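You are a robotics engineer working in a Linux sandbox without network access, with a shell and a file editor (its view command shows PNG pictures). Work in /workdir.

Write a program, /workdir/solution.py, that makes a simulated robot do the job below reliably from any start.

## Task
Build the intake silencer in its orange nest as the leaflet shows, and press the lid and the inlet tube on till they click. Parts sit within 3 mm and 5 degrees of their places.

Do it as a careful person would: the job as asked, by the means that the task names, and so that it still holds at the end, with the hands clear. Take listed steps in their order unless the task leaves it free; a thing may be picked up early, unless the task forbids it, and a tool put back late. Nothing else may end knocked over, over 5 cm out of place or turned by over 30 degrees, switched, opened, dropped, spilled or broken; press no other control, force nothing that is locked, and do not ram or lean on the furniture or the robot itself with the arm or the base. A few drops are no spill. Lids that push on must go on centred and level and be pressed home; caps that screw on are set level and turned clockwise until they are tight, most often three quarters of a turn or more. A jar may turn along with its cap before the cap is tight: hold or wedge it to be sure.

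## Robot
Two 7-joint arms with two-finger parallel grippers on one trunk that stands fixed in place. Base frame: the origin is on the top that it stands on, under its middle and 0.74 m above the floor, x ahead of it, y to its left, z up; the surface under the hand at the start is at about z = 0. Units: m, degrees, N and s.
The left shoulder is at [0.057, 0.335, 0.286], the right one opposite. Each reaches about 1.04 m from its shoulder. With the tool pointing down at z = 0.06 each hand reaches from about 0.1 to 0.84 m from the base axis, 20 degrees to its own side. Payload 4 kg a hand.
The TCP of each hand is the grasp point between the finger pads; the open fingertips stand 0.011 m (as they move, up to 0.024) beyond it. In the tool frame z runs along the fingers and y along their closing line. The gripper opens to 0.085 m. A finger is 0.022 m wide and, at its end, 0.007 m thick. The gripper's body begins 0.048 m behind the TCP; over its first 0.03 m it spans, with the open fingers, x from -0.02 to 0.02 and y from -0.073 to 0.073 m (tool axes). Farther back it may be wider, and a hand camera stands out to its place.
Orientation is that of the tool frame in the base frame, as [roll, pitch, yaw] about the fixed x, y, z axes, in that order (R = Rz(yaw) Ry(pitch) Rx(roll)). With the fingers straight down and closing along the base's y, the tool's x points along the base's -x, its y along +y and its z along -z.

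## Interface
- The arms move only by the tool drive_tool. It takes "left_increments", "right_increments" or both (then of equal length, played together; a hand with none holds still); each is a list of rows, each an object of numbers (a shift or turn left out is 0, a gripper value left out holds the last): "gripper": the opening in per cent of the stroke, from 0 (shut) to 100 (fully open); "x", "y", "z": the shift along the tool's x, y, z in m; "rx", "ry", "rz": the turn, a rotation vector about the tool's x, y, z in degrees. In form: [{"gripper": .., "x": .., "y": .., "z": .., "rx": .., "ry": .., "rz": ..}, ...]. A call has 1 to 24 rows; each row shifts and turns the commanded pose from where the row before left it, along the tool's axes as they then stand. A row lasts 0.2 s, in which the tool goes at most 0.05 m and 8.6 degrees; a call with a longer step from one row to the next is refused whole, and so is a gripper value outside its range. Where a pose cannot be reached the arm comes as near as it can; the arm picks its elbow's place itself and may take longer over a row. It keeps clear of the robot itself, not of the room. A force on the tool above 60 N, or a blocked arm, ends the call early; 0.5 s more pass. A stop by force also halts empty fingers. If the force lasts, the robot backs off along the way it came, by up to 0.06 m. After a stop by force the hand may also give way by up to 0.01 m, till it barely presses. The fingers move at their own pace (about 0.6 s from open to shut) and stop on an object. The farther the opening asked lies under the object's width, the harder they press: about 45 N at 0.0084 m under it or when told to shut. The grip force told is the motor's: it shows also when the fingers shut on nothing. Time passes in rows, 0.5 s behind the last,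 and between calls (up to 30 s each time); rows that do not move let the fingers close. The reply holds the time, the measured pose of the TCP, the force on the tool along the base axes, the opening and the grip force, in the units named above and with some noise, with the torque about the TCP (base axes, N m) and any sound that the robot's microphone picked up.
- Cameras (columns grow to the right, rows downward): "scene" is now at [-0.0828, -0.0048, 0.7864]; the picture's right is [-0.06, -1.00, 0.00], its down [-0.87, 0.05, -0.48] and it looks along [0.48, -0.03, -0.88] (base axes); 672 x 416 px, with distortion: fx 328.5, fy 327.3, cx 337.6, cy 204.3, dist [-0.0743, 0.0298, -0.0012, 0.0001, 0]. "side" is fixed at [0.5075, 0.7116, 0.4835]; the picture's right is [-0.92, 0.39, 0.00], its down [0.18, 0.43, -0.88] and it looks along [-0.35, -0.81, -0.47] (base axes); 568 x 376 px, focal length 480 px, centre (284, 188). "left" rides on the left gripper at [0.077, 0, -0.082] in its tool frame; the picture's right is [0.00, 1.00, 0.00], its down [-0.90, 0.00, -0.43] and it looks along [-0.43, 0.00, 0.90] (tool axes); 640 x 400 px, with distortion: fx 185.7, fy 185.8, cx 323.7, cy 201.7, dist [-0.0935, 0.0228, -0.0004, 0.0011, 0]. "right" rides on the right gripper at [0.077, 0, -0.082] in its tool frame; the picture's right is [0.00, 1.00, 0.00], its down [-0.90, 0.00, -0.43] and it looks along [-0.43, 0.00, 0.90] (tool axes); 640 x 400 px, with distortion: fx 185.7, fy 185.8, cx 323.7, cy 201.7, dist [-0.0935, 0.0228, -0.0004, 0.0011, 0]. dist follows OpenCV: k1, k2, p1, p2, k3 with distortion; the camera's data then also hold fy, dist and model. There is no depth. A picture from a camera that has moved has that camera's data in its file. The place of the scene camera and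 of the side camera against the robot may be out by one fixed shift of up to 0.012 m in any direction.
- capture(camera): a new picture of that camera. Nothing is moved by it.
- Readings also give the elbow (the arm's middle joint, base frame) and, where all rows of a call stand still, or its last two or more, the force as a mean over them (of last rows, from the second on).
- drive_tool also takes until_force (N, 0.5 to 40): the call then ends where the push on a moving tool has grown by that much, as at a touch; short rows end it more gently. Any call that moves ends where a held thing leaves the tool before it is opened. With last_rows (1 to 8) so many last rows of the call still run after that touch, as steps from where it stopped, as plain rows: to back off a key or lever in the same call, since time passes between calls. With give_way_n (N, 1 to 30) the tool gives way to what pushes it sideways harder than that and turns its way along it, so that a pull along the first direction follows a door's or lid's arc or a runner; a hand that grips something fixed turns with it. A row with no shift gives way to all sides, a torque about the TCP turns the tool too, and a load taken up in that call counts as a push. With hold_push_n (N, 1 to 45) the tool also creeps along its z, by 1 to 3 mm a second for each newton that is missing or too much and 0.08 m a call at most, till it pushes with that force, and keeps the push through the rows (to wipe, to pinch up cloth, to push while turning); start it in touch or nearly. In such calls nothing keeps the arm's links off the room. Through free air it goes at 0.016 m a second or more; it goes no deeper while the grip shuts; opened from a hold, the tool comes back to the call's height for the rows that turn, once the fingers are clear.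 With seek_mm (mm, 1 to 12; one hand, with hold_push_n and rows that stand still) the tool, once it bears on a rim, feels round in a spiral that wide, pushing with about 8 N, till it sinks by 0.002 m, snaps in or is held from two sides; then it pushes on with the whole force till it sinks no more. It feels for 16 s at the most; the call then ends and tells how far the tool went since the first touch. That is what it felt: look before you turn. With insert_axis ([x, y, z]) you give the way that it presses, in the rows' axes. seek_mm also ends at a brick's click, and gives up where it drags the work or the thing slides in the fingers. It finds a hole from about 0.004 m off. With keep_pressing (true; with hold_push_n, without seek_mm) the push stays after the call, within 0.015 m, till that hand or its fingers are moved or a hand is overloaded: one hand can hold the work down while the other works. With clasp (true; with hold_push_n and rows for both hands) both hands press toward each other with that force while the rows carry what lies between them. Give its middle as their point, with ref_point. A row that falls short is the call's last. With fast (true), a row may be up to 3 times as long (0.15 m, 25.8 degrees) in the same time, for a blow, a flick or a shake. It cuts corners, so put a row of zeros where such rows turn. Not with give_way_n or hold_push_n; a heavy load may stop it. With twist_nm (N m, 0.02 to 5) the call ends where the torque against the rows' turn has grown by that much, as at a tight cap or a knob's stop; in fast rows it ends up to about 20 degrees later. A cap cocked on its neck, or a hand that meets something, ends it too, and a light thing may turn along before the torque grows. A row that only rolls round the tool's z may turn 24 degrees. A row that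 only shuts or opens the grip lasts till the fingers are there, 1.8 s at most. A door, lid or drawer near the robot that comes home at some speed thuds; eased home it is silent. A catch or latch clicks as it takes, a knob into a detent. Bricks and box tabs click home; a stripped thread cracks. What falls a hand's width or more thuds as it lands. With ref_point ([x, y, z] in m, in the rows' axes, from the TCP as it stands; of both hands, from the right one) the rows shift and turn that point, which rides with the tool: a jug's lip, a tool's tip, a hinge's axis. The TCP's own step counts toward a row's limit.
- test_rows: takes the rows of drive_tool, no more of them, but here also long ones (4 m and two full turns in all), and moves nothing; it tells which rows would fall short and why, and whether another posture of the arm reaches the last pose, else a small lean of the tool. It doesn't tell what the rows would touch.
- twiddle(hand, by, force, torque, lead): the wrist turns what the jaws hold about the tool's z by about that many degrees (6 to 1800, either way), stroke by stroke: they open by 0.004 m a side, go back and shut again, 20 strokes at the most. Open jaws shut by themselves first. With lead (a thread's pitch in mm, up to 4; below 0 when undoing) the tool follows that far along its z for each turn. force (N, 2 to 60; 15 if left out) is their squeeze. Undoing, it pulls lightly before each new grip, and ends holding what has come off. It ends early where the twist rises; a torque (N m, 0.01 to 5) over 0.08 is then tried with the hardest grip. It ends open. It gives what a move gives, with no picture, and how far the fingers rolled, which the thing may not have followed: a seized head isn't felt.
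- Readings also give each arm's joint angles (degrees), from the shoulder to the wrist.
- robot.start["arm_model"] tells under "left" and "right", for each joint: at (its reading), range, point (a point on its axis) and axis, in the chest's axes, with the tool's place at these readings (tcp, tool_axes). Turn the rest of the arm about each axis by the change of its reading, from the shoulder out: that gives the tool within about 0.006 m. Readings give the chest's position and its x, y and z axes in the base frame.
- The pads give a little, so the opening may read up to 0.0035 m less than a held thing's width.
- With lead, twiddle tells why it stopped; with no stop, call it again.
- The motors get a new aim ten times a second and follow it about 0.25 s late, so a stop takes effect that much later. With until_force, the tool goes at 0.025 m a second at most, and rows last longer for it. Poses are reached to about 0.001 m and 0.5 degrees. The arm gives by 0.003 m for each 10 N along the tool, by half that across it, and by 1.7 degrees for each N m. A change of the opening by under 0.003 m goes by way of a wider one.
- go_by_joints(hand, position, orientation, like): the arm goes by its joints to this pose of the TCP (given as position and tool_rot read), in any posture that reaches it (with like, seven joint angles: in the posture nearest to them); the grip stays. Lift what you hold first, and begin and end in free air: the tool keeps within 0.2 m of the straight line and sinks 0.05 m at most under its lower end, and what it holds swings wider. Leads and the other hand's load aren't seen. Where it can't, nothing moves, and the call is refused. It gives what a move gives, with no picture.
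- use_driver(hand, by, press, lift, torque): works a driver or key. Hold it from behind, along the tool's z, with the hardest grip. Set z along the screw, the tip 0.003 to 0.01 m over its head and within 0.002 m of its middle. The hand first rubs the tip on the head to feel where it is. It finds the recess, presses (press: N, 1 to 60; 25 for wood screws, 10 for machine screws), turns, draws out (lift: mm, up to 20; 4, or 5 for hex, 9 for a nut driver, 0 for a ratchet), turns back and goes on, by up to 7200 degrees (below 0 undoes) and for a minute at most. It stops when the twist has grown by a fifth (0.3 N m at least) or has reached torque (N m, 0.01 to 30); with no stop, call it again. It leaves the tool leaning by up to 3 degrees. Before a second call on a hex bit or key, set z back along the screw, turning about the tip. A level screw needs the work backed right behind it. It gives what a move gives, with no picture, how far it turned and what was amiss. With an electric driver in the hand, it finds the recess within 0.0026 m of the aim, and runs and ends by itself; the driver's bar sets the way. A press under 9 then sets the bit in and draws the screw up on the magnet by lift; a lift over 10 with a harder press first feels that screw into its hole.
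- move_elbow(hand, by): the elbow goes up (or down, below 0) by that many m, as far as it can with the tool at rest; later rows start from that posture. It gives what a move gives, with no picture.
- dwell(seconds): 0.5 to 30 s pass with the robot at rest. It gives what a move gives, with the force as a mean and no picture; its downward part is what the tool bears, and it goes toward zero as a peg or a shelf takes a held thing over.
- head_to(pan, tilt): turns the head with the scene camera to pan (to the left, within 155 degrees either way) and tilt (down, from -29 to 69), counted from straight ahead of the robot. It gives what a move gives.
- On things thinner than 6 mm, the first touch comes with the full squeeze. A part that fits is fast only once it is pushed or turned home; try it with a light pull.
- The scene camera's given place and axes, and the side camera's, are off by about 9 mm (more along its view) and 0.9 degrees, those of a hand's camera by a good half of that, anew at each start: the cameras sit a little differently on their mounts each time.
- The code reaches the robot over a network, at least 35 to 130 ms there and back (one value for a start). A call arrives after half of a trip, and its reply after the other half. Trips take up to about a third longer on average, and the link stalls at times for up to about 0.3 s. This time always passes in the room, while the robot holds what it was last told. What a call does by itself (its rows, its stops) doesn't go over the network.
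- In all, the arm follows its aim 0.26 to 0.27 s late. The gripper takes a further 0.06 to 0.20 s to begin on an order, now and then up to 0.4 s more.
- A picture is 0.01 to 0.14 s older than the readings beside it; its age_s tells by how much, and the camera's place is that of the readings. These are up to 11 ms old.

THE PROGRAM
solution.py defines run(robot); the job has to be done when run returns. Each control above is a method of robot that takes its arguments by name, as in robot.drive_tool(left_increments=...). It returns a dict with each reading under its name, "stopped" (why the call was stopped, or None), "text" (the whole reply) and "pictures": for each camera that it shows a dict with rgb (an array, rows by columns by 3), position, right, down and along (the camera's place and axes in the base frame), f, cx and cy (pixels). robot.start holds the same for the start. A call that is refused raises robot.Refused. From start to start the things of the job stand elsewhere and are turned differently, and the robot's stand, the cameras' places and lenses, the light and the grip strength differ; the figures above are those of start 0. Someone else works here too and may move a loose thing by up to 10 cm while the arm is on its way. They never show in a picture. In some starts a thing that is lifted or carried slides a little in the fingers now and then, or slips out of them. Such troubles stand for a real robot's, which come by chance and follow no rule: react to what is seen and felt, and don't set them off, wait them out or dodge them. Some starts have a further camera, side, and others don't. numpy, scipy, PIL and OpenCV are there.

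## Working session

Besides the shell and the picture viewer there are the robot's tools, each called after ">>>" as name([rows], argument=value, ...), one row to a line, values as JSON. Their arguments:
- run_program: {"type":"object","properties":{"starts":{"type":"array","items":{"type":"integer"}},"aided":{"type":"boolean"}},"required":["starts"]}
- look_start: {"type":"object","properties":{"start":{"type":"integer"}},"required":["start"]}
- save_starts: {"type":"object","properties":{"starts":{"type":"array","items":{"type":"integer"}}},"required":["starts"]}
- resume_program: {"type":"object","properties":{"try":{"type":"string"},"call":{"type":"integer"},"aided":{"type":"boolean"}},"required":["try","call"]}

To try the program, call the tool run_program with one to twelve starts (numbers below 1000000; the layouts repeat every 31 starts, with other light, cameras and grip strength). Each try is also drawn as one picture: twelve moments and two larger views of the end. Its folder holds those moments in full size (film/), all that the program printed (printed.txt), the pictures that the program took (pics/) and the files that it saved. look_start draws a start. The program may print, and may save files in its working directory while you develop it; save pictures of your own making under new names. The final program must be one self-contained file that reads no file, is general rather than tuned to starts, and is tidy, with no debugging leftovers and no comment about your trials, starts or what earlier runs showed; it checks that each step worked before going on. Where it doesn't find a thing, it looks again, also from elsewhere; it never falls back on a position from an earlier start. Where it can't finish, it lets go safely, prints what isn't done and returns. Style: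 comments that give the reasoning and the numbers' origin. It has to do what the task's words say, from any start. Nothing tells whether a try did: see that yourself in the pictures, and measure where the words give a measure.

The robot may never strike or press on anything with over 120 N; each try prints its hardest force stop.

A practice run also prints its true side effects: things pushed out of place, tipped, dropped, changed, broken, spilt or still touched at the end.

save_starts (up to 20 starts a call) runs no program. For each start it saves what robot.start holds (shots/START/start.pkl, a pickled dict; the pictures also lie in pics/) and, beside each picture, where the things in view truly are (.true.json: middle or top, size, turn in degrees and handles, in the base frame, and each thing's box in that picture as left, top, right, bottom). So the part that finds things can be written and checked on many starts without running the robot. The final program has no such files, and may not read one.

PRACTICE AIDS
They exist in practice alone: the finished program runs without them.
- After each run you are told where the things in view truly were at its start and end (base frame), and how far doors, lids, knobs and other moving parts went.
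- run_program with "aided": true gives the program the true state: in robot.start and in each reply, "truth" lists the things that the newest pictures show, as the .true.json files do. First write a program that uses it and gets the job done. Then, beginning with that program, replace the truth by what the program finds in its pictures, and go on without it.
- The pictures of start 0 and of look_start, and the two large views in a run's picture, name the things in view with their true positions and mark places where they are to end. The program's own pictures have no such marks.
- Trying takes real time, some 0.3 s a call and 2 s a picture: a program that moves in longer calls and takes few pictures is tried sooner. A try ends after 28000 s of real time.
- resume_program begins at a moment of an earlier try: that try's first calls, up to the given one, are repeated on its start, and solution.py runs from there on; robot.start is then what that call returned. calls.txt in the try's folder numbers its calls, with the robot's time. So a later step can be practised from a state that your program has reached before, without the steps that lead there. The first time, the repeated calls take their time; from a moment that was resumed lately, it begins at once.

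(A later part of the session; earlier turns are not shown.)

```bash
cd /workdir; cat src/c_bench.py src/d_parts.py
```

```text
# ----------------------------------------------------------------------------------- the bench

# The nest, measured from the middle of its ring with x toward the wall and the label in front.
PLATE_LOW, PLATE_HIGH = np.array([-58, -60, 0]) * MM, np.array([50, 60, 10]) * MM
PLATE_TOP = PLATE_HIGH[2]
RING_BORE, RING_RADIUS, RING_TOP = 28.6 * MM, 37 * MM, 17.5 * MM
SCREWS, SCREW_RADIUS, SCREW_TOP = grid([-48, 40], [-50, 50], [0]) * MM, 5 * MM, 15 * MM
# The peg board is no part of the silencer, but parts may stand on it or close beside it.
BOARD_LOW, BOARD_HIGH = np.array([-60, -30, 0]) * MM, np.array([60, 30, 12]) * MM
BOSS_LOW, BOSS_HIGH = np.array([-42, -12, 0]) * MM, np.array([42, 12, 17]) * MM  # at either end
# The leaflet: an A3 sheet on a wedge, measured from the middle of its lower edge.
LEAFLET_WIDTH, LEAFLET_DEPTH, LEAFLET_TOP, LEAFLET_SLOPE = 0.42, 0.193, 0.265, 60 * DEG

Spot = namedtuple('Spot', 'origin yaw')


def match_flat(view, centre, reach, height, pattern, yaws):
    """Best place of a flat pattern within reach of centre, and its score (1 is a perfect match).

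    pattern(x, y) gives pairs of a material and the weight that it has at these points.
    """
    step, half = 3 * MM, 30
    size = 2 * (int(reach / step) + half) + 1
    corner = np.array([centre[0], centre[1], height]) - step * (size // 2) * np.array([1, 1, 0])
    plan = {material: view.plan_view(view.materials[material] * view.usable, corner, size, step)
            for material in (GREEN, ORANGE, WHITE, DARK)}
    cells = step * grid(np.arange(-half, half + 1), np.arange(-half, half + 1), [0])
    best = (-1.0, None)
    for yaw in yaws:
        x, y, _ = (cells @ spin(yaw)).T.reshape(3, 2 * half + 1, 2 * half + 1)
        score = sum(cv2.matchTemplate(plan[material], weights.astype(np.float32), cv2.TM_CCORR)
                    for material, weights in pattern(x, y))
        row, column = np.unravel_index(score.argmax(), score.shape)
        if score.max() > best[0]:
            best = (score.max(), Spot((corner + step * np.array([row + half, column + half, 0])) * [1, 1, 0], yaw))
    return best[1], best[0]


def outside_rectangle(x, y, low, high):
    return np.maximum.reduce([low[0] - x, x - high[0], low[1] - y, y - high[1]])


def share(region):
    return region / region.sum()


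def nest_pattern(x, y):
    """Orange with a dark ring and a label. The mat all round tells it from the leaflet's pictures."""
    out, radius = outside_rectangle(x, y, PLATE_LOW, PLATE_HIGH), np.hypot(x, y)
    ring = (radius > RING_BORE) & (radius < RING_RADIUS)
    label = (x < -42 * MM) & (x > -54 * MM) & (np.abs(y) < 26 * MM)
    around = share((out > 2 * MM) & (out < 14 * MM))
    return [(ORANGE, 0.5 * share((out < 0) & ~ring & ~label) - 0.2 * share(ring) - 0.1 * share(label) - 0.3 * around),
            (DARK, 0.1 * share(ring)), (GREEN, 0.4 * around - 0.4 * share(out < 0))]


def board_pattern(x, y):
    out = outside_rectangle(x, y, BOARD_LOW, BOARD_HIGH)
    around = share((out > 2 * MM) & (out < 12 * MM))
    return [(WHITE, 0.7 * share(out < 0) - 0.7 * around), (GREEN, 0.3 * around - 0.3 * share(out < 0))]


def rectangle_outline(camera, low, high):
    """The top edges of a slab whose sides are turned away from the camera: these are sharp."""
    points, tangents = [], []
    for axis, corner, sign in ((0, low, -1), (0, high, 1), (1, low, -1), (1, high, 1)):
        if sign * (camera[axis] - corner[axis]) < 0:
            edge = np.linspace(low + 10 * MM, high - 10 * MM, 20)
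            edge[:, axis], edge[:, 2] = corner[axis], high[2]
            points.append(edge)
            tangents.append(np.tile(np.eye(3)[1 - axis], (20, 1)))
    return np.concatenate(points), np.concatenate(tangents)


def nest_outline(view, origin, axes):
    """The plate's rim and the two edges of the ring against the orange."""
    camera = (view.position - origin) @ axes
    out = heading(np.linspace(0, 2 * np.pi, 72, endpoint=False))
    facing = out @ camera
    pieces = [rectangle_outline(camera, PLATE_LOW, PLATE_HIGH)]
    for radius, level in ((RING_RADIUS, RING_TOP), (RING_BORE, PLATE_TOP)):
        far_side = out[facing < radius]
        pieces.append((radius * far_side + level * UP, np.cross(UP, far_side)))
    return tuple(np.concatenate(piece) for piece in zip(*pieces))


def board_outline(view, origin, axes):
    return rectangle_outline((view.position - origin) @ axes, BOARD_LOW, BOARD_HIGH)


def find_leaflet(view, nest):
    """Matches the leaflet's two rows of orange pictures on pale paper, behind the nest."""
    columns = np.array([-0.153, -0.051, 0.051, 0.153])
    pictures = np.r_[grid(columns, [0.2]), grid(columns[:3], [0.052]), grid([0.12, 0.19], [0.035, 0.1])]
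    paper = np.r_[grid(np.linspace(-0.2, 0.2, 11), [0.008, 0.15]), grid([-0.102, 0], [0.052, 0.2]),
                  grid([-0.2], [0.05, 0.1, 0.2, 0.25])]
    mat = grid(np.linspace(-0.2, 0.2, 11), [-0.012])

    def on_sheet(marks):
        across, up = marks.T
        return np.c_[np.where(up > 0, up * np.cos(LEAFLET_SLOPE), up), -across, np.maximum(up, 0) * np.sin(LEAFLET_SLOPE)]

    maps = {material: cv2.GaussianBlur(view.materials[material], (0, 0), 2) for material in (WHITE, GREEN)}
    maps[ORANGE] = cv2.GaussianBlur(view.materials[[ORANGE, AMBER]].max(0), (0, 0), 4)
    origins = nest.origin + grid(np.arange(0.05, 0.4, 0.008), np.arange(-0.45, 0.45, 0.008), [0]) @ spin(nest.yaw).T
    best = (-1.0, None)
    for yaw in nest.yaw + DEG * np.arange(-30, 31, 3):
        score = sum(weight * sample(maps[material], view.project(origins[:, None] + on_sheet(marks) @ spin(yaw).T)).mean(1)
                    for marks, material, weight in ((pictures, ORANGE, 0.5), (paper, WHITE, 0.3), (mat, GREEN, 0.2)))
        if score.max() > best[0]:
            best = (score.max(), Spot(origins[score.argmax()], yaw))
    return best[1], best[0]


def find_mat(view, nest):
    """Outline of the bench top: the convex hull of the green that reaches up to the nest."""
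    step, size = 5 * MM, 400
    corner = nest.origin - step * (size // 2) * np.array([1, 1, 0])
    green = (view.plan_view(view.materials[GREEN], corner, size, step) > 0.5).astype(np.uint8)
    _, labels = cv2.connectedComponents(cv2.morphologyEx(green, cv2.MORPH_OPEN, np.ones((3, 3))))
    near = labels[size // 2 - 60:size // 2 + 60, size // 2 - 60:size // 2 + 60]
    cells = np.argwhere(np.isin(labels, near[near > 0]))
    hull = cv2.convexHull(cells.astype(np.int32))[:, 0]
    return corner + step * np.c_[hull, np.zeros(len(hull))]


def calibrate(views, nest):
    """A hand camera's mounting error and the nest's true place, from several views of the nest.

    The tool's readings are exact, so whatever changes with the hand's turn and height is due to
    the mount. Returns the mount, the nest and the share of the outline that fits.
    """
    def fitted_at(view, rise):
        spot, _ = match_flat(view, nest.origin, 0.06, PLATE_TOP + rise, nest_pattern, nest.yaw + DEG * np.array([-4, 0, 4]))
        return fit_edges([*spot.origin[:2], rise, spot.yaw], np.array([5 * MM, 5 * MM, 8 * MM, 4 * DEG]),
                         lambda x: ([view], x[:3], spin(x[3])), nest_outline, (4, 3, 2, 2))

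    def seen_from(view):
        x, _ = max((fitted_at(view, rise) for rise in np.arange(-24, 25, 8) * MM), key=lambda result: result[1])
        return view.project(x[:3] + corners @ spin(x[3]).T)

    def place(x):
        return [view.remounted(x[:6]) for view in views], np.r_[x[6:8], 0], spin(x[8])

    def misses(x):
        moved, origin, axes = place(x)
        seen = np.array([view.project(origin + corners @ axes.T) for view in moved])
        return np.r_[(seen - marks).ravel(), (x - guess) / spread]

    # Each view is fitted alone first, which needs no calibration and gives the joint fit its start.
    corners = grid([-0.04, 0.04], [-0.04, 0.04], [PLATE_TOP])
    marks = np.array([seen_from(view) for view in views])
    guess = np.r_[np.zeros(6), nest.origin[:2], nest.yaw]
    spread = np.r_[5 * MM, 5 * MM, 12 * MM, np.full(3, DEG), 20 * MM, 20 * MM, 4 * DEG]
    x = least_squares(misses, guess, x_scale=spread, loss='soft_l1').x
    x, fit = fit_edges(x, spread, place, nest_outline, (3, 2, 1.5, 1.5))
    return x[:6], Spot(np.r_[x[6:8], 0], x[8]), fit


# ----------------------------------------------------------------------------------- the parts

State = namedtuple('State', 'foot axis')  # middle of a part's underside, and the way to its top


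class Part:
    """A body of revolution; all sizes are given in mm.

    colour: the material that it is first spotted by.
    profile: its section, from the foot round the outside to the top, as radius, height and the
        material of the face that begins there.
    rings: circles inside the silhouette that show well, as radius and height.
    seat: height of its foot when it is home; entry: the height from which on it can touch anything.
    width, grips, over: the diameter to grip, the heights for that (the best first), and how far the
        fingertips reach past that height.
    snaps: whether it has to be pressed past a catch.
    """

    def __init__(self, name, colour, profile, rings, bore, seat, entry, width, grips, over, snaps=False):
        self.name, self.colour, self.snaps = name, colour, snaps
        self.bore, self.seat, self.entry, self.width, self.over = np.multiply([bore, seat, entry, width, over], MM)
        self.grips = np.multiply(grips, MM)
        corners = np.array([corner[:2] for corner in profile]) * MM
        self.radius, self.height = corners.max(0)
        self.faces = list(zip(corners, np.roll(corners, -1, 0)))
        self.colours = sorted({corner[2] for corner in profile})

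        # The section on a 0.1 mm raster, shrunk by 0.3 mm so that grazing rays do not count as hidden.
        self.filled = np.zeros((500, 300), np.uint8)
        cv2.fillPoly(self.filled, [np.round(corners / MM * 10 + [0, 10]).astype(np.int32)], 1)
        self.filled = cv2.erode(self.filled, np.ones((7, 7)))

        def circle(radius, height, spacing):
            out = heading(np.linspace(0, 2 * np.pi, int(8 + 2 * np.pi * radius / spacing), endpoint=False))
            return radius * out + height * UP, out

        spacing = (self.radius + self.height) / 30
        self.rims = [np.concatenate(c) for c in zip(*(circle(*corner, spacing) for corner in corners if corner[0] > 0))]
        self.rings = [np.concatenate(c) for c in zip(*(circle(r * MM, z * MM, spacing) for r, z in rings))]
        skin = []
        for (start, end), corner in zip(self.faces, profile):
            if start[0] or end[0]:
                count, (dr, dz) = int(np.ceil(norm(end - start) / (2.5 * spacing))), end - start
                for radius, height in start + (end - start) * ((np.arange(count) + 0.5) / count)[:, None]:
                    points, out = circle(radius, height, 2.5 * spacing)
                    skin.append((points, (dz * out - dr * UP) * radius / (count * len(out)), np.full(len(out), corner[2])))
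        self.skin, self.areas, self.skin_colours = (np.concatenate(c) for c in zip(*skin))

    def middle(self, state):
        return state.foot + state.axis * self.height / 2

    def flipped(self, state):
        return State(state.foot + state.axis * self.height, -state.axis)

    def lowest(self, state):
        return (state.foot + self.rims[0] @ axes_along(state.axis).T)[:, 2].min()

    def solid(self, state, margin=0.0):
        return Cylinder(state.foot, state.foot + state.axis * self.height, self.radius, self.bore or -1.0, margin)

    def crosses(self, points, directions):
        """Whether rays from points on the surface pass through the part."""
        along = points[:, None] + np.arange(0.4 * MM, 2 * self.radius + self.height, 1.2 * MM)[:, None] * directions[:, None]
        rows = np.clip(along[..., 2] * 1e4 + 10.5, 0, 499).astype(int)
        columns = np.minimum(np.hypot(along[..., 0], along[..., 1]) * 1e4 + 0.5, 299).astype(int)
        return self.filled[rows, columns].any(1)

    def silhouette(self, camera):
        """Points and tangents of the outline that a camera sees, all in the part's own axes."""
        points, tangents = [self.rims[0]], [np.cross(UP, self.rims[1])]
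        for start, end in self.faces:
            dr, dz = end - start
            if dz > 2 * MM:
                radius, height = np.linspace(start, end, int(dz / (1.5 * MM)) + 2)[1:-1].T
                cosine = (start[0] + dr / dz * (camera[2] - start[1])) / max(np.hypot(*camera[:2]), 1e-9)
                for side in (-1, 1) if abs(cosine) < 1 else ():
                    out = heading(np.arctan2(camera[1], camera[0]) + side * np.arccos(cosine))
                    points.append(radius[:, None] * out + height[:, None] * UP)
                    tangents.append(np.tile(unit(dr * out + dz * UP), (len(radius), 1)))
        points, tangents = np.concatenate(points), np.concatenate(tangents)
        sight = unit(camera - points)
        free = ~self.crosses(points, sight) & ~self.crosses(points, -sight)
        return points[free], tangents[free]

    def outline(self, view, origin, axes, covers):
        camera = (view.position - origin) @ axes
        points, tangents = self.silhouette(camera)
        shown = ~self.crosses(self.rings[0], unit(camera - self.rings[0]))
        points, tangents = np.r_[points, self.rings[0][shown]], np.r_[tangents, np.cross(UP, self.rings[1][shown])]
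        shown = in_sight(view.position, origin + points @ axes.T, covers)
        return points[shown], tangents[shown]

    def rate(self, views, state, shifts, covers):
        """How well colours and edges bear out this state, shifted by each of the shifts: 0 to 1.

        Each material counts the same, however small its faces: the brass ring tells the bowl from the lid.
        """
        axes, middle = axes_along(state.axis), self.middle(state)
        sums = np.zeros((3, 1 + len(self.colours), len(shifts)))  # what fits, what shows, what might show
        for view in views:
            slide = (view.project(middle + shifts) - view.project(middle))[:, None]
            points, tangents = self.outline(view, state.foot, axes, covers)
            pixels, normals = view.project_lines(state.foot + points @ axes.T, tangents @ axes.T)
            samples = [(view.edge_along(pixels + slide, normals), pixels, np.ones(len(pixels)))]

            sight = unit((view.position - state.foot) @ axes - self.skin)
            weights = (self.areas * sight).sum(1)
            shown = weights > 0
            shown[shown] = ~self.crosses(self.skin[shown], sight[shown])
            shown[shown] = in_sight(view.position, state.foot + self.skin[shown] @ axes.T, covers)
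            for colour in self.colours:
                group = shown & (self.skin_colours == colour)
                pixels = view.project(state.foot + self.skin[group] @ axes.T)
                samples.append((sample(view.materials[colour], pixels + slide), pixels, weights[group] / MM ** 2))
            for i, (values, pixels, weights) in enumerate(samples):
                usable = sample(view.usable, pixels + slide) * weights
                sums[:, i] += (values * usable).sum(1), usable.sum(1), np.full(len(shifts), weights.sum())
        fits, shows, might = sums
        shares = np.clip((fits + 0.5) / (np.maximum(shows, 0.35 * might) + 1), 0.02, 1)  # what is hidden counts a half
        return np.sqrt(shares[0] * np.exp(np.log(shares[1:]).mean(0)))

    def refine(self, views, state, covers, free, reaches=(3, 2, 1.5, 1.5)):
        """Fits the part's edges. free holds rows of a shift and a tipping of the axis that it may make."""
        middle, axes = self.middle(state), axes_along(state.axis)

        def place(x):
            change = x @ free
            turned = Rotation.from_rotvec(change[3:]).as_matrix() @ axes
            return views, middle + change[:3] - turned[:, 2] * self.height / 2, turned

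        x, fit = fit_edges(np.zeros(len(free)), np.ones(len(free)), place,
                           lambda view, origin, turned: self.outline(view, origin, turned, covers), reaches)
        _, foot, turned = place(x)
        return State(foot, turned[:, 2]), fit


def in_sight(camera, points, covers):
    """Whether none of the solids near these points hides them."""
    if not covers:
        return np.ones(len(points), bool)
    along = points[:, None] + np.arange(1, 70, 2.5)[:, None] * MM * unit(camera - points)[:, None]
    return clearance(covers, along).min(1) > -0.3 * MM


# In the leaflet's order. The sizes are read off the parts; the seats follow from the stack: the bowl
# on the plate, core and element on its 4 mm floor, the lid on its shoulder, the tube on the collar.
# The fingertips have to end above the nest's ring (bowl) or the bowl's rim (core and element).
BOWL = Part('bowl', BLACK, [(4.8, 0, DARK), (28, 0, DARK), (28, 18, DARK), (25, 18, DARK), (25, 24.5, DARK), (22.4, 24.5, BLACK),
                     (22.4, 4, DARK), (10.3, 4, DARK), (10.3, 8, DARK), (8.7, 8, DARK), (8.7, 4, DARK), (6.5, 4, WARM), (4.8, 4, DARK)],
            rings=[(6.5, 4), (4.8, 4), (22.4, 24.5)], bore=22.4, seat=10, entry=17.5, width=56, grips=(15, 18, 10), over=5)
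CORE = Part('core', WHITE, [(0, 0, WHITE), (8, 0, GREY), (8, 8, SLOTTED), (8, 28, GREY), (8, 32, WHITE), (5, 36, WHITE), (0, 36, WHITE)],
            rings=[(8, 32)], bore=0, seat=14, entry=20, width=16, grips=(26, 29, 18), over=6)
ELEMENT = Part('element', AMBER, [(11.3, 0, GREY), (21, 0, GREY), (21, 2, WARM), (21, 29, GREY), (21, 30.5, GREY),
                           (11.3, 30.5, GREY), (11.3, 29, WARM), (11.3, 2, GREY)],
               rings=[(21, 29), (21, 0), (11.3, 30.5), (11.3, 2)], bore=11.3, seat=14, entry=35, width=42, grips=(28, 31, 16), over=4.5)
LID = Part('lid', DARK, [(26, 0, DARK), (28, 0, DARK), (28, 27.2, GREY), (26.5, 29.2, GREY), (8.5, 29.2, DARK), (8.5, 36.5, GREY),
                   (5.4, 36.5, BLACK), (5.4, 27, DARK), (26, 27, DARK)],
           rings=[(17, 29.2), (21, 29.2), (5.4, 36.5)], bore=0, seat=28, entry=37, width=56, grips=(17, 20), over=7, snaps=True)
TUBE = Part('tube', BLUE, [(0, 0, BLUE), (4.5, 0, BLUE), (4.5, 10, BLUE), (8, 10, BLUE), (8, 12, BLUE), (6.7, 12, BLUE),
                     (6.7, 46, BLUE), (0, 46, BLUE)],
            rings=[(6.5, 46)], bore=0, seat=55, entry=65, width=13, grips=(28, 32), over=10, snaps=True)
PARTS = (BOWL, CORE, ELEMENT, LID, TUBE)
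```

```bash
cd /workdir; cat src/e_world.py
```

```text
# --------------------------------------------------------------------------- what stands where

# The robot's own mast: its foot, the plate on top of that, and the pole that leans back to the head.
MAST = [Cylinder([0, 0, 0], [0, 0, 0.095], 0.05, margin=5 * MM),
        box(np.zeros(3), 0.0, [-0.11, -0.025, 0.09], [0.087, 0.025, 0.118], margin=5 * MM),
        Cylinder([0, 0, 0.11], [-0.13, 0, 0.8], 0.02, margin=10 * MM)]
TABLE = Block([UP], [np.zeros(3)])

# Freedoms of a fit: each row is a shift and a turn, as large as the error to be expected.
SLIDING = np.diag([3 * MM, 3 * MM, 0, 0, 0, 5 * DEG])[[0, 1, 5]]
FREE = np.diag([5 * MM] * 3 + [10 * DEG] * 3)
FALLEN = heading(DEG * np.arange(0, 180, 15))  # axes of a part on its side

Find = namedtuple('Find', 'score part state')


class Bench:
    """The latest knowledge of the nest, the parts and whatever is in the way."""

    def __init__(self, nest, leaflet, mat):
        self.nest, self.leaflet, self.mat = nest, leaflet, mat
        self.board = None
        self.states = {}
        self.seated = []

    def move(self, offset):
        """Shifts everything but the nest."""
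        self.leaflet, self.mat = self.leaflet._replace(origin=self.leaflet.origin + offset), self.mat + offset
        self.board = self.board and self.board._replace(origin=self.board.origin + offset)
        self.states = {part: state._replace(foot=state.foot + offset) for part, state in self.states.items()}

    def home(self, part):
        return State(self.nest.origin + part.seat * UP, UP)

    def furniture(self):
        """Leaflet, wall and mast. The margins cover the head camera's error of a centimetre or two."""
        back, side = heading(self.leaflet.yaw), heading(self.leaflet.yaw + np.pi / 2)
        sheet = -back * np.sin(LEAFLET_SLOPE) + UP * np.cos(LEAFLET_SLOPE)
        faces = [0 * back, side * LEAFLET_WIDTH / 2, -side * LEAFLET_WIDTH / 2, back * LEAFLET_DEPTH, UP * LEAFLET_TOP]
        toward = heading(self.nest.yaw)
        return MAST + [Block([sheet, side, -side, back, UP], self.leaflet.origin + faces, margin=15 * MM),
                       Block([-toward], [toward * (self.mat @ toward).max()])]

    def ring(self):
        return Cylinder(self.nest.origin, self.nest.origin + RING_TOP * UP, RING_RADIUS, RING_BORE)

    def things(self, skip=None):
        """The nest, the peg board with its boss, and the parts."""
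        solids = [box(*self.nest, PLATE_LOW, PLATE_HIGH), self.ring()]
        for screw in self.nest.origin + SCREWS @ spin(self.nest.yaw).T:
            solids.append(Cylinder(screw, screw + SCREW_TOP * UP, SCREW_RADIUS))
        if self.board:
            solids += [box(*self.board, BOARD_LOW, BOARD_HIGH, margin=0.5 * MM), box(*self.board, BOSS_LOW, BOSS_HIGH)]
        return solids + [part.solid(state) for part, state in self.states.items() if part is not skip]

    def covers(self, part, near):
        """Whatever may hide some of a part that is at this point."""
        return [self.ring()] * int(norm(near - self.nest.origin) < 0.09) + [
            other.solid(state) for other, state in self.states.items()
            if other is not part and norm(other.middle(state) - near) < 0.09
            and (other in self.seated or norm((other.middle(state) - near)[:2]) > 0.7 * (part.radius + other.radius))]

    def floor(self, point):
        """Height of the surface under a point; in the nest that is the next part's seat."""
        if 0 < len(self.seated) < len(PARTS) and norm((point - self.nest.origin)[:2]) < BOWL.bore:
            return PARTS[len(self.seated)].seat
        for spot, low, high in self.slabs():
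            if outside_rectangle(*((point - spot.origin) @ spin(spot.yaw))[:2], low, high) < 0:
                return high[2]
        return 0.0

    def on_mat(self, points):
        """How far inside the mat's edge these points lie."""
        sides = unit(np.roll(self.mat, -1, 0) - self.mat)
        return -clearance([Block(np.cross(sides, UP), self.mat)], points)

    def resting(self, part, point, axis):
        """The state of a part that stands or lies with its middle over a point."""
        height = part.height / 2 if abs(axis[2]) > 0.5 else part.radius
        return State(np.r_[point[:2], self.floor(point) + height] - axis * part.height / 2, axis)

    def slabs(self):
        """The nest's plate and the peg board, each as its spot and two corners."""
        return [(self.nest, PLATE_LOW, PLATE_HIGH)] + [(self.board, BOARD_LOW, BOARD_HIGH)] * bool(self.board)

    def loose_colour(self, part, view):
        """Where a view shows the part's colour, leaving out the white of the board and of the plate's glare."""
        image = view.materials[part.colour] * view.usable
        for spot, low, high in self.slabs() * (part.colour == WHITE):
            pixels = view.project(spot.origin + grid(*np.linspace(low - 2 * MM, high + MM, 4).T) @ spin(spot.yaw).T)
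            cv2.fillConvexPoly(image, cv2.convexHull(pixels.astype(np.int32)), 0)
        return image

    def blobs(self, part, views, centre, reach):
        """Up to four places within reach that have the part's colour and about its size."""
        step = 2 * MM
        size = 2 * int(reach / step) + 61
        corner = np.r_[centre[:2] - step * (size // 2), 0.6 * part.height]
        seen = sum(view.plan_view(view.usable, corner, size, step) for view in views)
        plan = sum(view.plan_view(self.loose_colour(part, view), corner, size, step) for view in views)
        plan /= np.maximum(seen, 1)
        width = 0.6 * part.radius / step
        response = cv2.GaussianBlur(plan, (0, 0), width) - cv2.GaussianBlur(plan, (0, 0), 2.5 * width)
        peaks = np.argwhere((response > 0.06) & (response == cv2.dilate(response, np.ones((11, 11)))))
        peaks = peaks[np.argsort(-response[tuple(peaks.T)])]
        points = corner + step * np.c_[peaks, np.zeros(len(peaks))]
        points = points[(norm((points - centre)[:, :2]) < reach) & (self.on_mat(points) > 0)]
        return points[np.any([self.open_to(view.position, points) for view in views], 0)][:4]

    def blind_spots(self, part, centre, reach):
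        """Where colour does not give a part away: in the dark ring, or white on the board or the plate."""
        points = [self.nest.origin]
        for spot, low, high in self.slabs() * (part.colour == WHITE):
            across = [np.linspace(a + 0.01, b - 0.01, int((b - a) / 0.022) + 1) for a, b in zip(low[:2], high[:2])]
            points += list(spot.origin + grid(*across, [0]) @ spin(spot.yaw).T)
        return [point for point in points if norm((point - centre)[:2]) < reach]

    def open_to(self, cameras, points):
        """Whether no furniture stands between camera and point."""
        along = points + np.linspace(0, 0.9, 30)[:, None, None] * (cameras - points)
        return clearance(self.furniture(), along).min(0) > -8 * MM

    def match(self, part, views, points, axes):
        """The three best resting poses with one of these axes within 12 mm of one of these points."""
        shifts, finds = grid(*[np.arange(-12, 12.1, 2) * MM] * 2, [0]), []
        for point, axis in itertools.product(points, axes):
            state = self.resting(part, point, axis)
            scores = part.rate(views, state, shifts, self.covers(part, part.middle(state)))
            finds.append(Find(scores.max(), part, self.resting(part, part.middle(state) + shifts[scores.argmax()], axis)))
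        best = []
        for find in sorted(finds, key=lambda find: -find.score):
            if all(norm(find.state.foot - other.state.foot) > 4 * MM for other in best):
                best.append(find)
        return [find for find in best[:3] if find.score > 0.3]

    def measure(self, part, views, state, free=SLIDING):
        """Fits a part's edges within some freedoms, and scores the result."""
        covers = self.covers(part, part.middle(state))
        state, fit = part.refine(views, state, covers, free)
        score = np.sqrt(fit * part.rate(views, state, np.zeros((1, 3)), covers)[0])
        return Find(score * (1 - 0.1 * (state.axis[2] < -0.5)), part, state)  # upside down is the rarer case

    def search(self, part, views, centre, reach, any_pose):
        """Measured poses of a part: upright, and until one is convincing, fallen or propped up as well."""
        blobs, blind, finds = list(self.blobs(part, views, centre, reach)), self.blind_spots(part, centre, reach), []
        for points, axes in [(blobs + blind, [UP])] + [(blobs, FALLEN), (blind, FALLEN)] * any_pose:
            rough = [find.state for find in self.match(part, views, points, axes)]
            measured = [self.measure(part, views, state) for state in rough + [*map(part.flipped, rough)] * any_pose]
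            finds += measured
            for find in sorted(measured, key=lambda find: -find.score)[:3 * any_pose]:
                propped = self.measure(part, views, self.measure(part, views, find.state, FREE).state, FREE)
                if part.lowest(propped.state) > -2 * MM:
                    finds.append(propped._replace(score=propped.score - 0.08))  # more freedom always fits better
            if any(find.score > 0.65 for find in finds):
                break
        return finds

    def identify(self, views, centre, reach, wanted=None):
        """The best account of the loose parts within reach, no two of them in one place."""
        finds = [find for part in PARTS if part not in self.seated
                 for find in self.search(part, views, centre, reach, part is wanted)]
        return apart(finds)

    def glimpse(self, view):
        """Rough places of the loose parts in a distant view, the likeliest first."""
        centre, reach = self.nest.origin, 0.55
        finds = [find for part in PARTS if part not in self.seated for find in self.match(
            part, [view], [*self.blobs(part, [view], centre, reach), *self.blind_spots(part, centre, reach)], [UP])]
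        return sorted(finds, key=lambda find: -find.score)

    def find_board(self, views, centre, reach):
        """Places the peg board, if the first of these views shows it within reach."""
        spot, score = match_flat(views[0], centre, reach, BOARD_HIGH[2], board_pattern, DEG * np.arange(0, 180, 6))
        if score > 0.55 and self.open_to(views[0].position, spot.origin[None] + BOARD_HIGH[2] * UP)[0]:
            x, _ = fit_edges([*spot.origin[:2], spot.yaw], np.array([5 * MM, 5 * MM, 5 * DEG]),
                             lambda x: (views, np.r_[x[:2], 0], spin(x[2])), board_outline, (3, 2, 1.5))
            self.board = Spot(np.r_[x[:2], 0], x[2])

    def free_spots(self, part, near):
        """Open places on the mat round the nest for setting a part down, the handiest first."""
        ring = grid(np.arange(0.13, 0.26, 0.03), DEG * np.arange(0, 360, 15))
        spots = self.nest.origin + ring[:, :1] * heading(ring[:, 1])
        room = np.minimum(clearance(self.things(part) + self.furniture(), spots + 5 * MM * UP), self.on_mat(spots))
        cost = norm(spots - near) + ring[:, 0] - 6 * np.minimum(room, 0.1)
        return spots[np.argsort(cost)[room[np.argsort(cost)] > part.radius + 0.025]]


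def apart(finds):
    """The best find of each part, as far as they leave each other room."""
    chosen = {}
    for find in sorted(finds, key=lambda find: -find.score):
        if find.part not in chosen and all(
                norm(find.part.middle(find.state) - other.part.middle(other.state)) > 0.7 * (find.part.radius + other.part.radius)
                for other in chosen.values()):
            chosen[find.part] = find
    return chosen
```

```bash
cd /workdir; cat src/f_arm.py
```

```text
# ------------------------------------------------------------------------------------ the arms

FULL_GAP = 0.085
PAD_HALF_WIDTH = 11 * MM
WRIST_TO_TCP = 0.31
RISE, CROSS, DROP = 3, 20, 4  # poses in the three legs of a path

Route = namedtuple('Route', 'path joints goal')


def tip_reach(gap):
    """How far the fingertips stand beyond the TCP: they swing on 57 mm links, from 11 mm open to 24 shut."""
    return np.sqrt(0.0571 ** 2 - (0.0376 - (FULL_GAP - gap) / 2) ** 2) - 0.032


def finger_points(gap):
    """Points on the faces of one finger (+y), from the tip to the knuckle, in tool axes."""
    stations = [(0, 11, 7), (12, 11, 9), (25, 11, 11), (37, 14, 19), (48, 20, 31)]  # back from the tip, half width, thickness
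    return np.array([[side * half * MM, gap / 2 + layer * thick * MM, tip_reach(gap) - back * MM]
                     for back, half, thick in stations for layer in (0, 1) for side in (-1, 0, 1)])


def hand_shape(gaps):
    """Spheres (middles in tool axes, radii) that fill the hand at each of these openings."""
    half = np.concatenate([finger_points(gap) for gap in gaps] + [grid([-0.02, 0.02], [0.05, 0.073], [-0.05, -0.08])])
    body = np.array([[0, 0, -0.1, 0.04], [0, 0, -0.14, 0.045], [0, 0, -0.19, 0.048], [0, 0, -0.25, 0.048],
                     [0.083, 0, -0.095, 0.032], [0.06, 0, -0.13, 0.03], [0.06, 0, -0.18, 0.035]])  # wrist, camera, brackets
    return np.r_[half, half * [1, -1, 1], body[:, :3]], np.r_[np.zeros(2 * len(half)), body[:, 3]]


class Arm:
    """One arm: its readings, a model that predicts its moves, and the calls that make them."""

    def __init__(self, job, name):
        self.job, self.name = job, name
        start = job.robot.start
        model, chest = start['arm_model'][name], np.array(start['chest position'])
        self.zero, self.limits = np.radians(model['at']), np.radians(model['range'])
        self.points, self.directions = model['point'] + chest, unit(np.array(model['axis'], float))
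        self.tcp, self.tcp_axes = model['tcp'] + chest, np.array(model['tool_axes']).T
        self.shoulder = self.points[1]
        self.column = Cylinder(self.points[0] * [1, 1, 0], np.r_[self.points[0, :2], self.shoulder[2] + 0.05], 0.055)
        self.camera = (start['pictures'][name]['position'] - self.position) @ self.axes
        self.mount = self.nest = None  # the camera's mounting error and the nest as this arm sees it
        self.rest = self.joints  # where it waits while the other arm works

    # Readings.

    def read(self, what):
        return np.array(self.job.reading[f'{self.name}_{what}'], float)

    @property
    def position(self):
        return self.read('position')

    @property
    def axes(self):
        return Rotation.from_euler('xyz', self.read('tool_rot'), degrees=True).as_matrix()

    @property
    def pose(self):
        x, y, z = self.axes.T
        return np.r_[self.position, np.arctan2(-y[0], y[1]), np.arctan2(x[2], -z[2])]

    @property
    def joints(self):
        return np.radians(self.read('joint angles'))

    @property
    def gap(self):
        return float(np.clip(self.read('finger_gap'), 0, FULL_GAP))

    # The model.

    def forward(self, joints):
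        """TCP, tool axes, and a point and the direction of each joint's axis, for rows of joint angles."""
        turn, shift = np.tile(np.eye(3), (len(joints), 1, 1)), np.zeros((len(joints), 3))
        points, directions = [], []
        for point, direction, angle in zip(self.points, self.directions, (joints - self.zero).T):
            points.append(turn @ point + shift)
            directions.append(turn @ direction)
            turn = turn @ Rotation.from_rotvec(angle[:, None] * direction).as_matrix()
            shift = points[-1] - turn @ point
        return turn @ self.tcp + shift, turn @ self.tcp_axes, np.stack(points, 1), np.stack(directions, 1)

    def follow(self, joints, poses):
        """Goes to nearby poses with the least joint motion, as the controller does."""
        wanted = tool_axes(poses)
        for _ in range(2):
            tcp, axes, points, directions = self.forward(joints)
            error = np.c_[poses[:, :3] - tcp, 0.5 * np.cross(axes, wanted, axis=1).sum(2)]
            slopes = np.concatenate([np.cross(directions, tcp[:, None] - points), directions], 2)
            pull = np.linalg.solve(slopes.transpose(0, 2, 1) @ slopes + 1e-5 * np.eye(6), error[..., None])
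            joints = joints + (slopes @ pull)[..., 0]
        return joints, points, norm(error[:, :3])

    def solids(self):
        """This arm, at rest, as an obstacle for the other."""
        tcp, _, points, _ = self.forward(self.rest[None])
        shoulder, elbow, wrist = points[0, [1, 3, 5]]
        return [self.column, Cylinder(shoulder, elbow, 0.05, margin=0.02), Cylinder(elbow, wrist, 0.05, margin=0.02),
                Cylinder(wrist, tcp[0], 0.09, margin=0.025)]

    def room(self, poses, shape, solids):
        """Least distance between the solids and the hand at each pose."""
        middles, radii = shape
        points = poses[..., None, :3] + middles @ np.swapaxes(tool_axes(poses), -1, -2)
        return (clearance(solids, points) - radii).min(-1)

    def routes(self, goals, costs, gaps, solids, drop=0.0, load=None, start=None, batches=8):
        """Yields paths that the model can play through to one of the goals, the cheapest first.

        A path rises straight up, crosses over, and comes straight down by at least drop. gaps are the
        openings that the fingers will have, load is the shape of a held part, and start is a route
        to carry on from.
        """
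        pose, joints = (start.path[-1], start.joints) if start else (self.pose, self.joints)
        large = self.job.bench.furniture() + self.job.other(self).solids() + [self.column]
        shape, everything = hand_shape(gaps), [TABLE] + solids + large

        # The elbow's limits keep the wrist between 0.26 and 0.72 m from the shoulder.
        stretch = norm(goals[:, :3] - WRIST_TO_TCP * tool_axes(goals)[..., 2] - self.shoulder)
        index = np.flatnonzero((stretch > 0.26) & (stretch < 0.72))
        costs = costs + 2 * ramp(stretch, 0.3, 0.26) + 2 * ramp(stretch, 0.68, 0.72)
        index = index[np.argsort(costs[index])][:600]
        index = index[self.room(goals[index], shape, everything) > 0.5 * MM]
        costs[index] += ramp(self.room(goals[index], shape, large), 0.04, 0)

        # A yaw can be reached turning either way; the last joint, which does most of that, ends at 175 degrees.
        index, laps, lift, bow = grid(index, [-1, 0, 1], [0, 0.025, 0.06, 0.12, 0.22], [0, 0.1, -0.1, 0.2, -0.2]).T
        index = index.astype(int)
        ends = goals[index]
        turn = wrap(ends[:, 3] - pose[3]) + 2 * np.pi * laps
        ends[:, 3] = pose[3] + turn
        here, there = (pose[:3] - self.shoulder), (ends[:, :3] - self.shoulder).T
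        sense = np.sign(self.directions[6] @ self.tcp_axes[:, 2])  # the two arms count that joint opposite ways
        roll = sense * joints[6] - turn + wrap(np.arctan2(there[1], there[0]) - np.arctan2(here[1], here[0]))
        order = np.argsort(costs[index] + 0.15 * np.abs(turn) + 0.12 * roll ** 2 + 0.3 * np.abs(ends[:, 4] - pose[4])
                           + 2 * norm(ends[:, :3] - pose[:3]) + 3 * lift + 3 * np.abs(bow))
        order = order[np.abs(roll[order]) < 165 * DEG]

        served = set()
        for batch in np.split(order, 20 * np.arange(1, batches + 1) ** 3)[:batches]:
            batch = batch[::max(1, len(batch) // 60) | 1]  # later batches range wider and sample thinner
            paths = lay_paths(pose, ends[batch], lift[batch], drop, bow[batch])
            fine = self.clear(paths, shape, load, everything) if len(batch) else []
            if np.any(fine):
                for path, goal, end, good in zip(paths[fine], index[batch][fine], *self.play(joints, paths[fine], large)):
                    if good and goal not in served:
                        served.add(goal)
                        yield Route(path, end, goal)

    def clear(self, paths, shape, load, solids):
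        """Whether the hand stays free: by 12 mm while crossing, and no worse than at the start while rising."""
        room = self.room(paths, shape, solids)
        fine = (room[:, :RISE].min(1) > np.minimum(room[:, 0], 0) - MM) & (room[:, RISE + CROSS:].min(1) > 0)
        fine &= room[:, RISE:RISE + CROSS].min(1) > 12 * MM
        if load:
            fine &= self.room(paths[:, RISE:RISE + CROSS], load, solids).min(1) > 6 * MM
        return fine

    def play(self, start, paths, solids):
        """The joints at the end of each path, and whether the arm gets there freely and with margin."""
        joints, good = np.tile(start, (len(paths), 1)), np.ones(len(paths), bool)
        low = np.minimum(self.limits[:, 0] + 5 * DEG, start - 0.5 * DEG)
        high = np.maximum(self.limits[:, 1] - 5 * DEG, start + 0.5 * DEG)
        shares, least = np.linspace(0, 1, 5)[:, None, None], None
        for poses in paths.transpose(1, 0, 2):
            before = joints
            joints, points, error = self.follow(joints, poses)
            shoulder, elbow, wrist = points[:, 1], points[:, 3], points[:, 5]
            links = np.r_[elbow + 0.5 * shares * (shoulder - elbow), elbow + shares * (wrist - elbow)]
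            room = clearance(solids, links).min(0) - 0.05  # the links are 0.1 m thick
            least = np.minimum(room - 5 * MM, 0) if least is None else least
            good &= (room > least) & (error < 0.02) & ((joints > low) & (joints < high)).all(1)
            good &= np.abs(joints - before).max(1) < 25 * DEG  # more means a singular posture is near
        return joints, good

    # Moves.

    def rows(self, poses, gap=None):
        """The rows that lead from the measured pose through these poses."""
        position, axes, rows = self.position, self.axes, []
        for pose in poses:
            turned = tool_axes(pose)
            step = np.r_[(pose[:3] - position) @ axes, Rotation.from_matrix(axes.T @ turned).as_rotvec(degrees=True)]
            rows.append(dict(zip(('x', 'y', 'z', 'rx', 'ry', 'rz'), step.tolist())))
            if gap is not None:
                rows[-1]['gripper'] = 100 * min(gap / FULL_GAP, 1.0)
            position, axes = pose[:3], turned
        return rows

    def drive(self, rows, **options):
        """Plays rows; says whether they ended at a touch that was asked for, and raises at any other stop."""
        for first in range(0, len(rows), 24):
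            stop = self.job.call('drive_tool', **{f'{self.name}_increments': rows[first:first + 24]}, **options)
            if stop and 'left the tool' in stop or stop and not options:
                raise Upset(stop)
            if stop:
                return True
        return False

    def allowed(self, *routes):
        """Asks the controller, which knows the robot's own body better than the model does."""
        keys = [RISE - 1, *range(RISE + 1, RISE + CROSS, 2), -1]  # twelve rows a route
        rows = self.rows(np.concatenate([route.path[keys] for route in routes]))
        return 'fall short' not in self.job.robot.test_rows(**{f'{self.name}_increments': rows})['text']

    def travel(self, path, gap=None, step=0.04):
        """Follows a path leg by leg, easing in and out so that the arm's lag cuts no corner."""
        poses = []
        for leg in (path[:RISE], path[RISE - 1:RISE + CROSS], path[RISE + CROSS - 1:]):
            change = np.diff(leg, axis=0)
            effort = np.r_[0, np.cumsum(np.maximum(norm(change[:, :3]) / step, norm(change[:, 3:]) / (7.5 * DEG)))]
            if effort[-1] > 0.02:
                count = int(effort[-1]) + 3
                pace = np.minimum(np.minimum(np.arange(count), np.arange(count)[::-1]) + 0.6, 1.6) / 1.6
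                along = np.cumsum(pace) / pace.sum() * effort[-1]
                poses += list(np.stack([np.interp(along, effort, column) for column in leg.T], 1))
        self.drive(self.rows(poses + [path[-1]] * 2, gap))
        if norm(self.position - path[-1, :3]) > 0.012 or angle_between(self.axes[:, 2], tool_axes(path[-1])[:, 2]) > 4 * DEG:
            raise Upset(f'the {self.name} arm fell short')

    def settle(self, pose):
        """A long move ends a millimetre or two off; short ones take that out."""
        for _ in range(3):
            turn = Rotation.from_matrix(self.axes.T @ tool_axes(pose)).magnitude()
            if norm(self.position - pose[:3]) < 0.35 * MM and turn < 0.35 * DEG:
                return
            count = int(max(norm(self.position - pose[:3]) / 0.015, turn / (4 * DEG))) + 1
            start = np.r_[self.position, pose[3] + wrap(self.pose[3] - pose[3]), self.pose[4]]
            self.drive(self.rows([*np.linspace(start, pose, count + 1)[1:], pose, pose]))

    def shift(self, change, step, still=1, **options):
        """Moves straight by change, in rows of at most step."""
        count = int(np.ceil(norm(change) / step + 1e-9))
        row = dict(zip('xyz', (change @ self.axes / count).tolist()))
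        return self.drive([row] * count + [{'x': 0.0}] * still, **options)

    def open_to(self, gap):
        self.drive([{'gripper': 100 * min(gap / FULL_GAP, 1.0)}])

    def picture(self):
        """A picture of this hand's camera, with the fingers marked as not usable."""
        view = View(self.job.robot.capture(camera=self.name)['pictures'][self.name])
        view = view if self.mount is None else view.remounted(self.mount)
        finger = np.r_[finger_points(self.gap), grid([-0.02, 0.02], [0.0, 0.073], [-0.07])]
        for piece, side in itertools.product((finger[:18], finger[12:30], finger[24:]), (1, -1)):
            pixels = view.project(self.position + (piece * [1, side, 1]) @ self.axes.T)
            cv2.fillConvexPoly(view.usable, cv2.convexHull(np.round(pixels).astype(np.int32)), 0)
        view.usable = cv2.erode(view.usable, np.ones((15, 15) if self.mount is None else (5, 5)))
        return view


def lay_paths(start, goals, lift, drop, bow):
    """Paths from one pose to many: up by lift, over (bowed sideways by bow), and down by drop or more."""
    first, last = np.tile(start, (len(goals), 1)), goals.copy()
    first[:, 2] += lift
    last[:, 2] = np.where(lift > 0.03, np.maximum(last[:, 2] + drop, first[:, 2]), last[:, 2] + drop)
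    cross = np.linspace(first, last, CROSS + 1, axis=1)[:, 1:]
    along = np.linspace(0, 1, CROSS + 1)[1:, None]
    cross[..., :3] += 4 * along * (1 - along) * (bow[:, None] * unit(np.cross(UP, (last - first)[:, :3])))[:, None]
    return np.concatenate([np.linspace(np.tile(start, (len(goals), 1)), first, RISE, axis=1), cross,
                           np.linspace(last, goals, DROP + 1, axis=1)[:, 1:]], 1)
```

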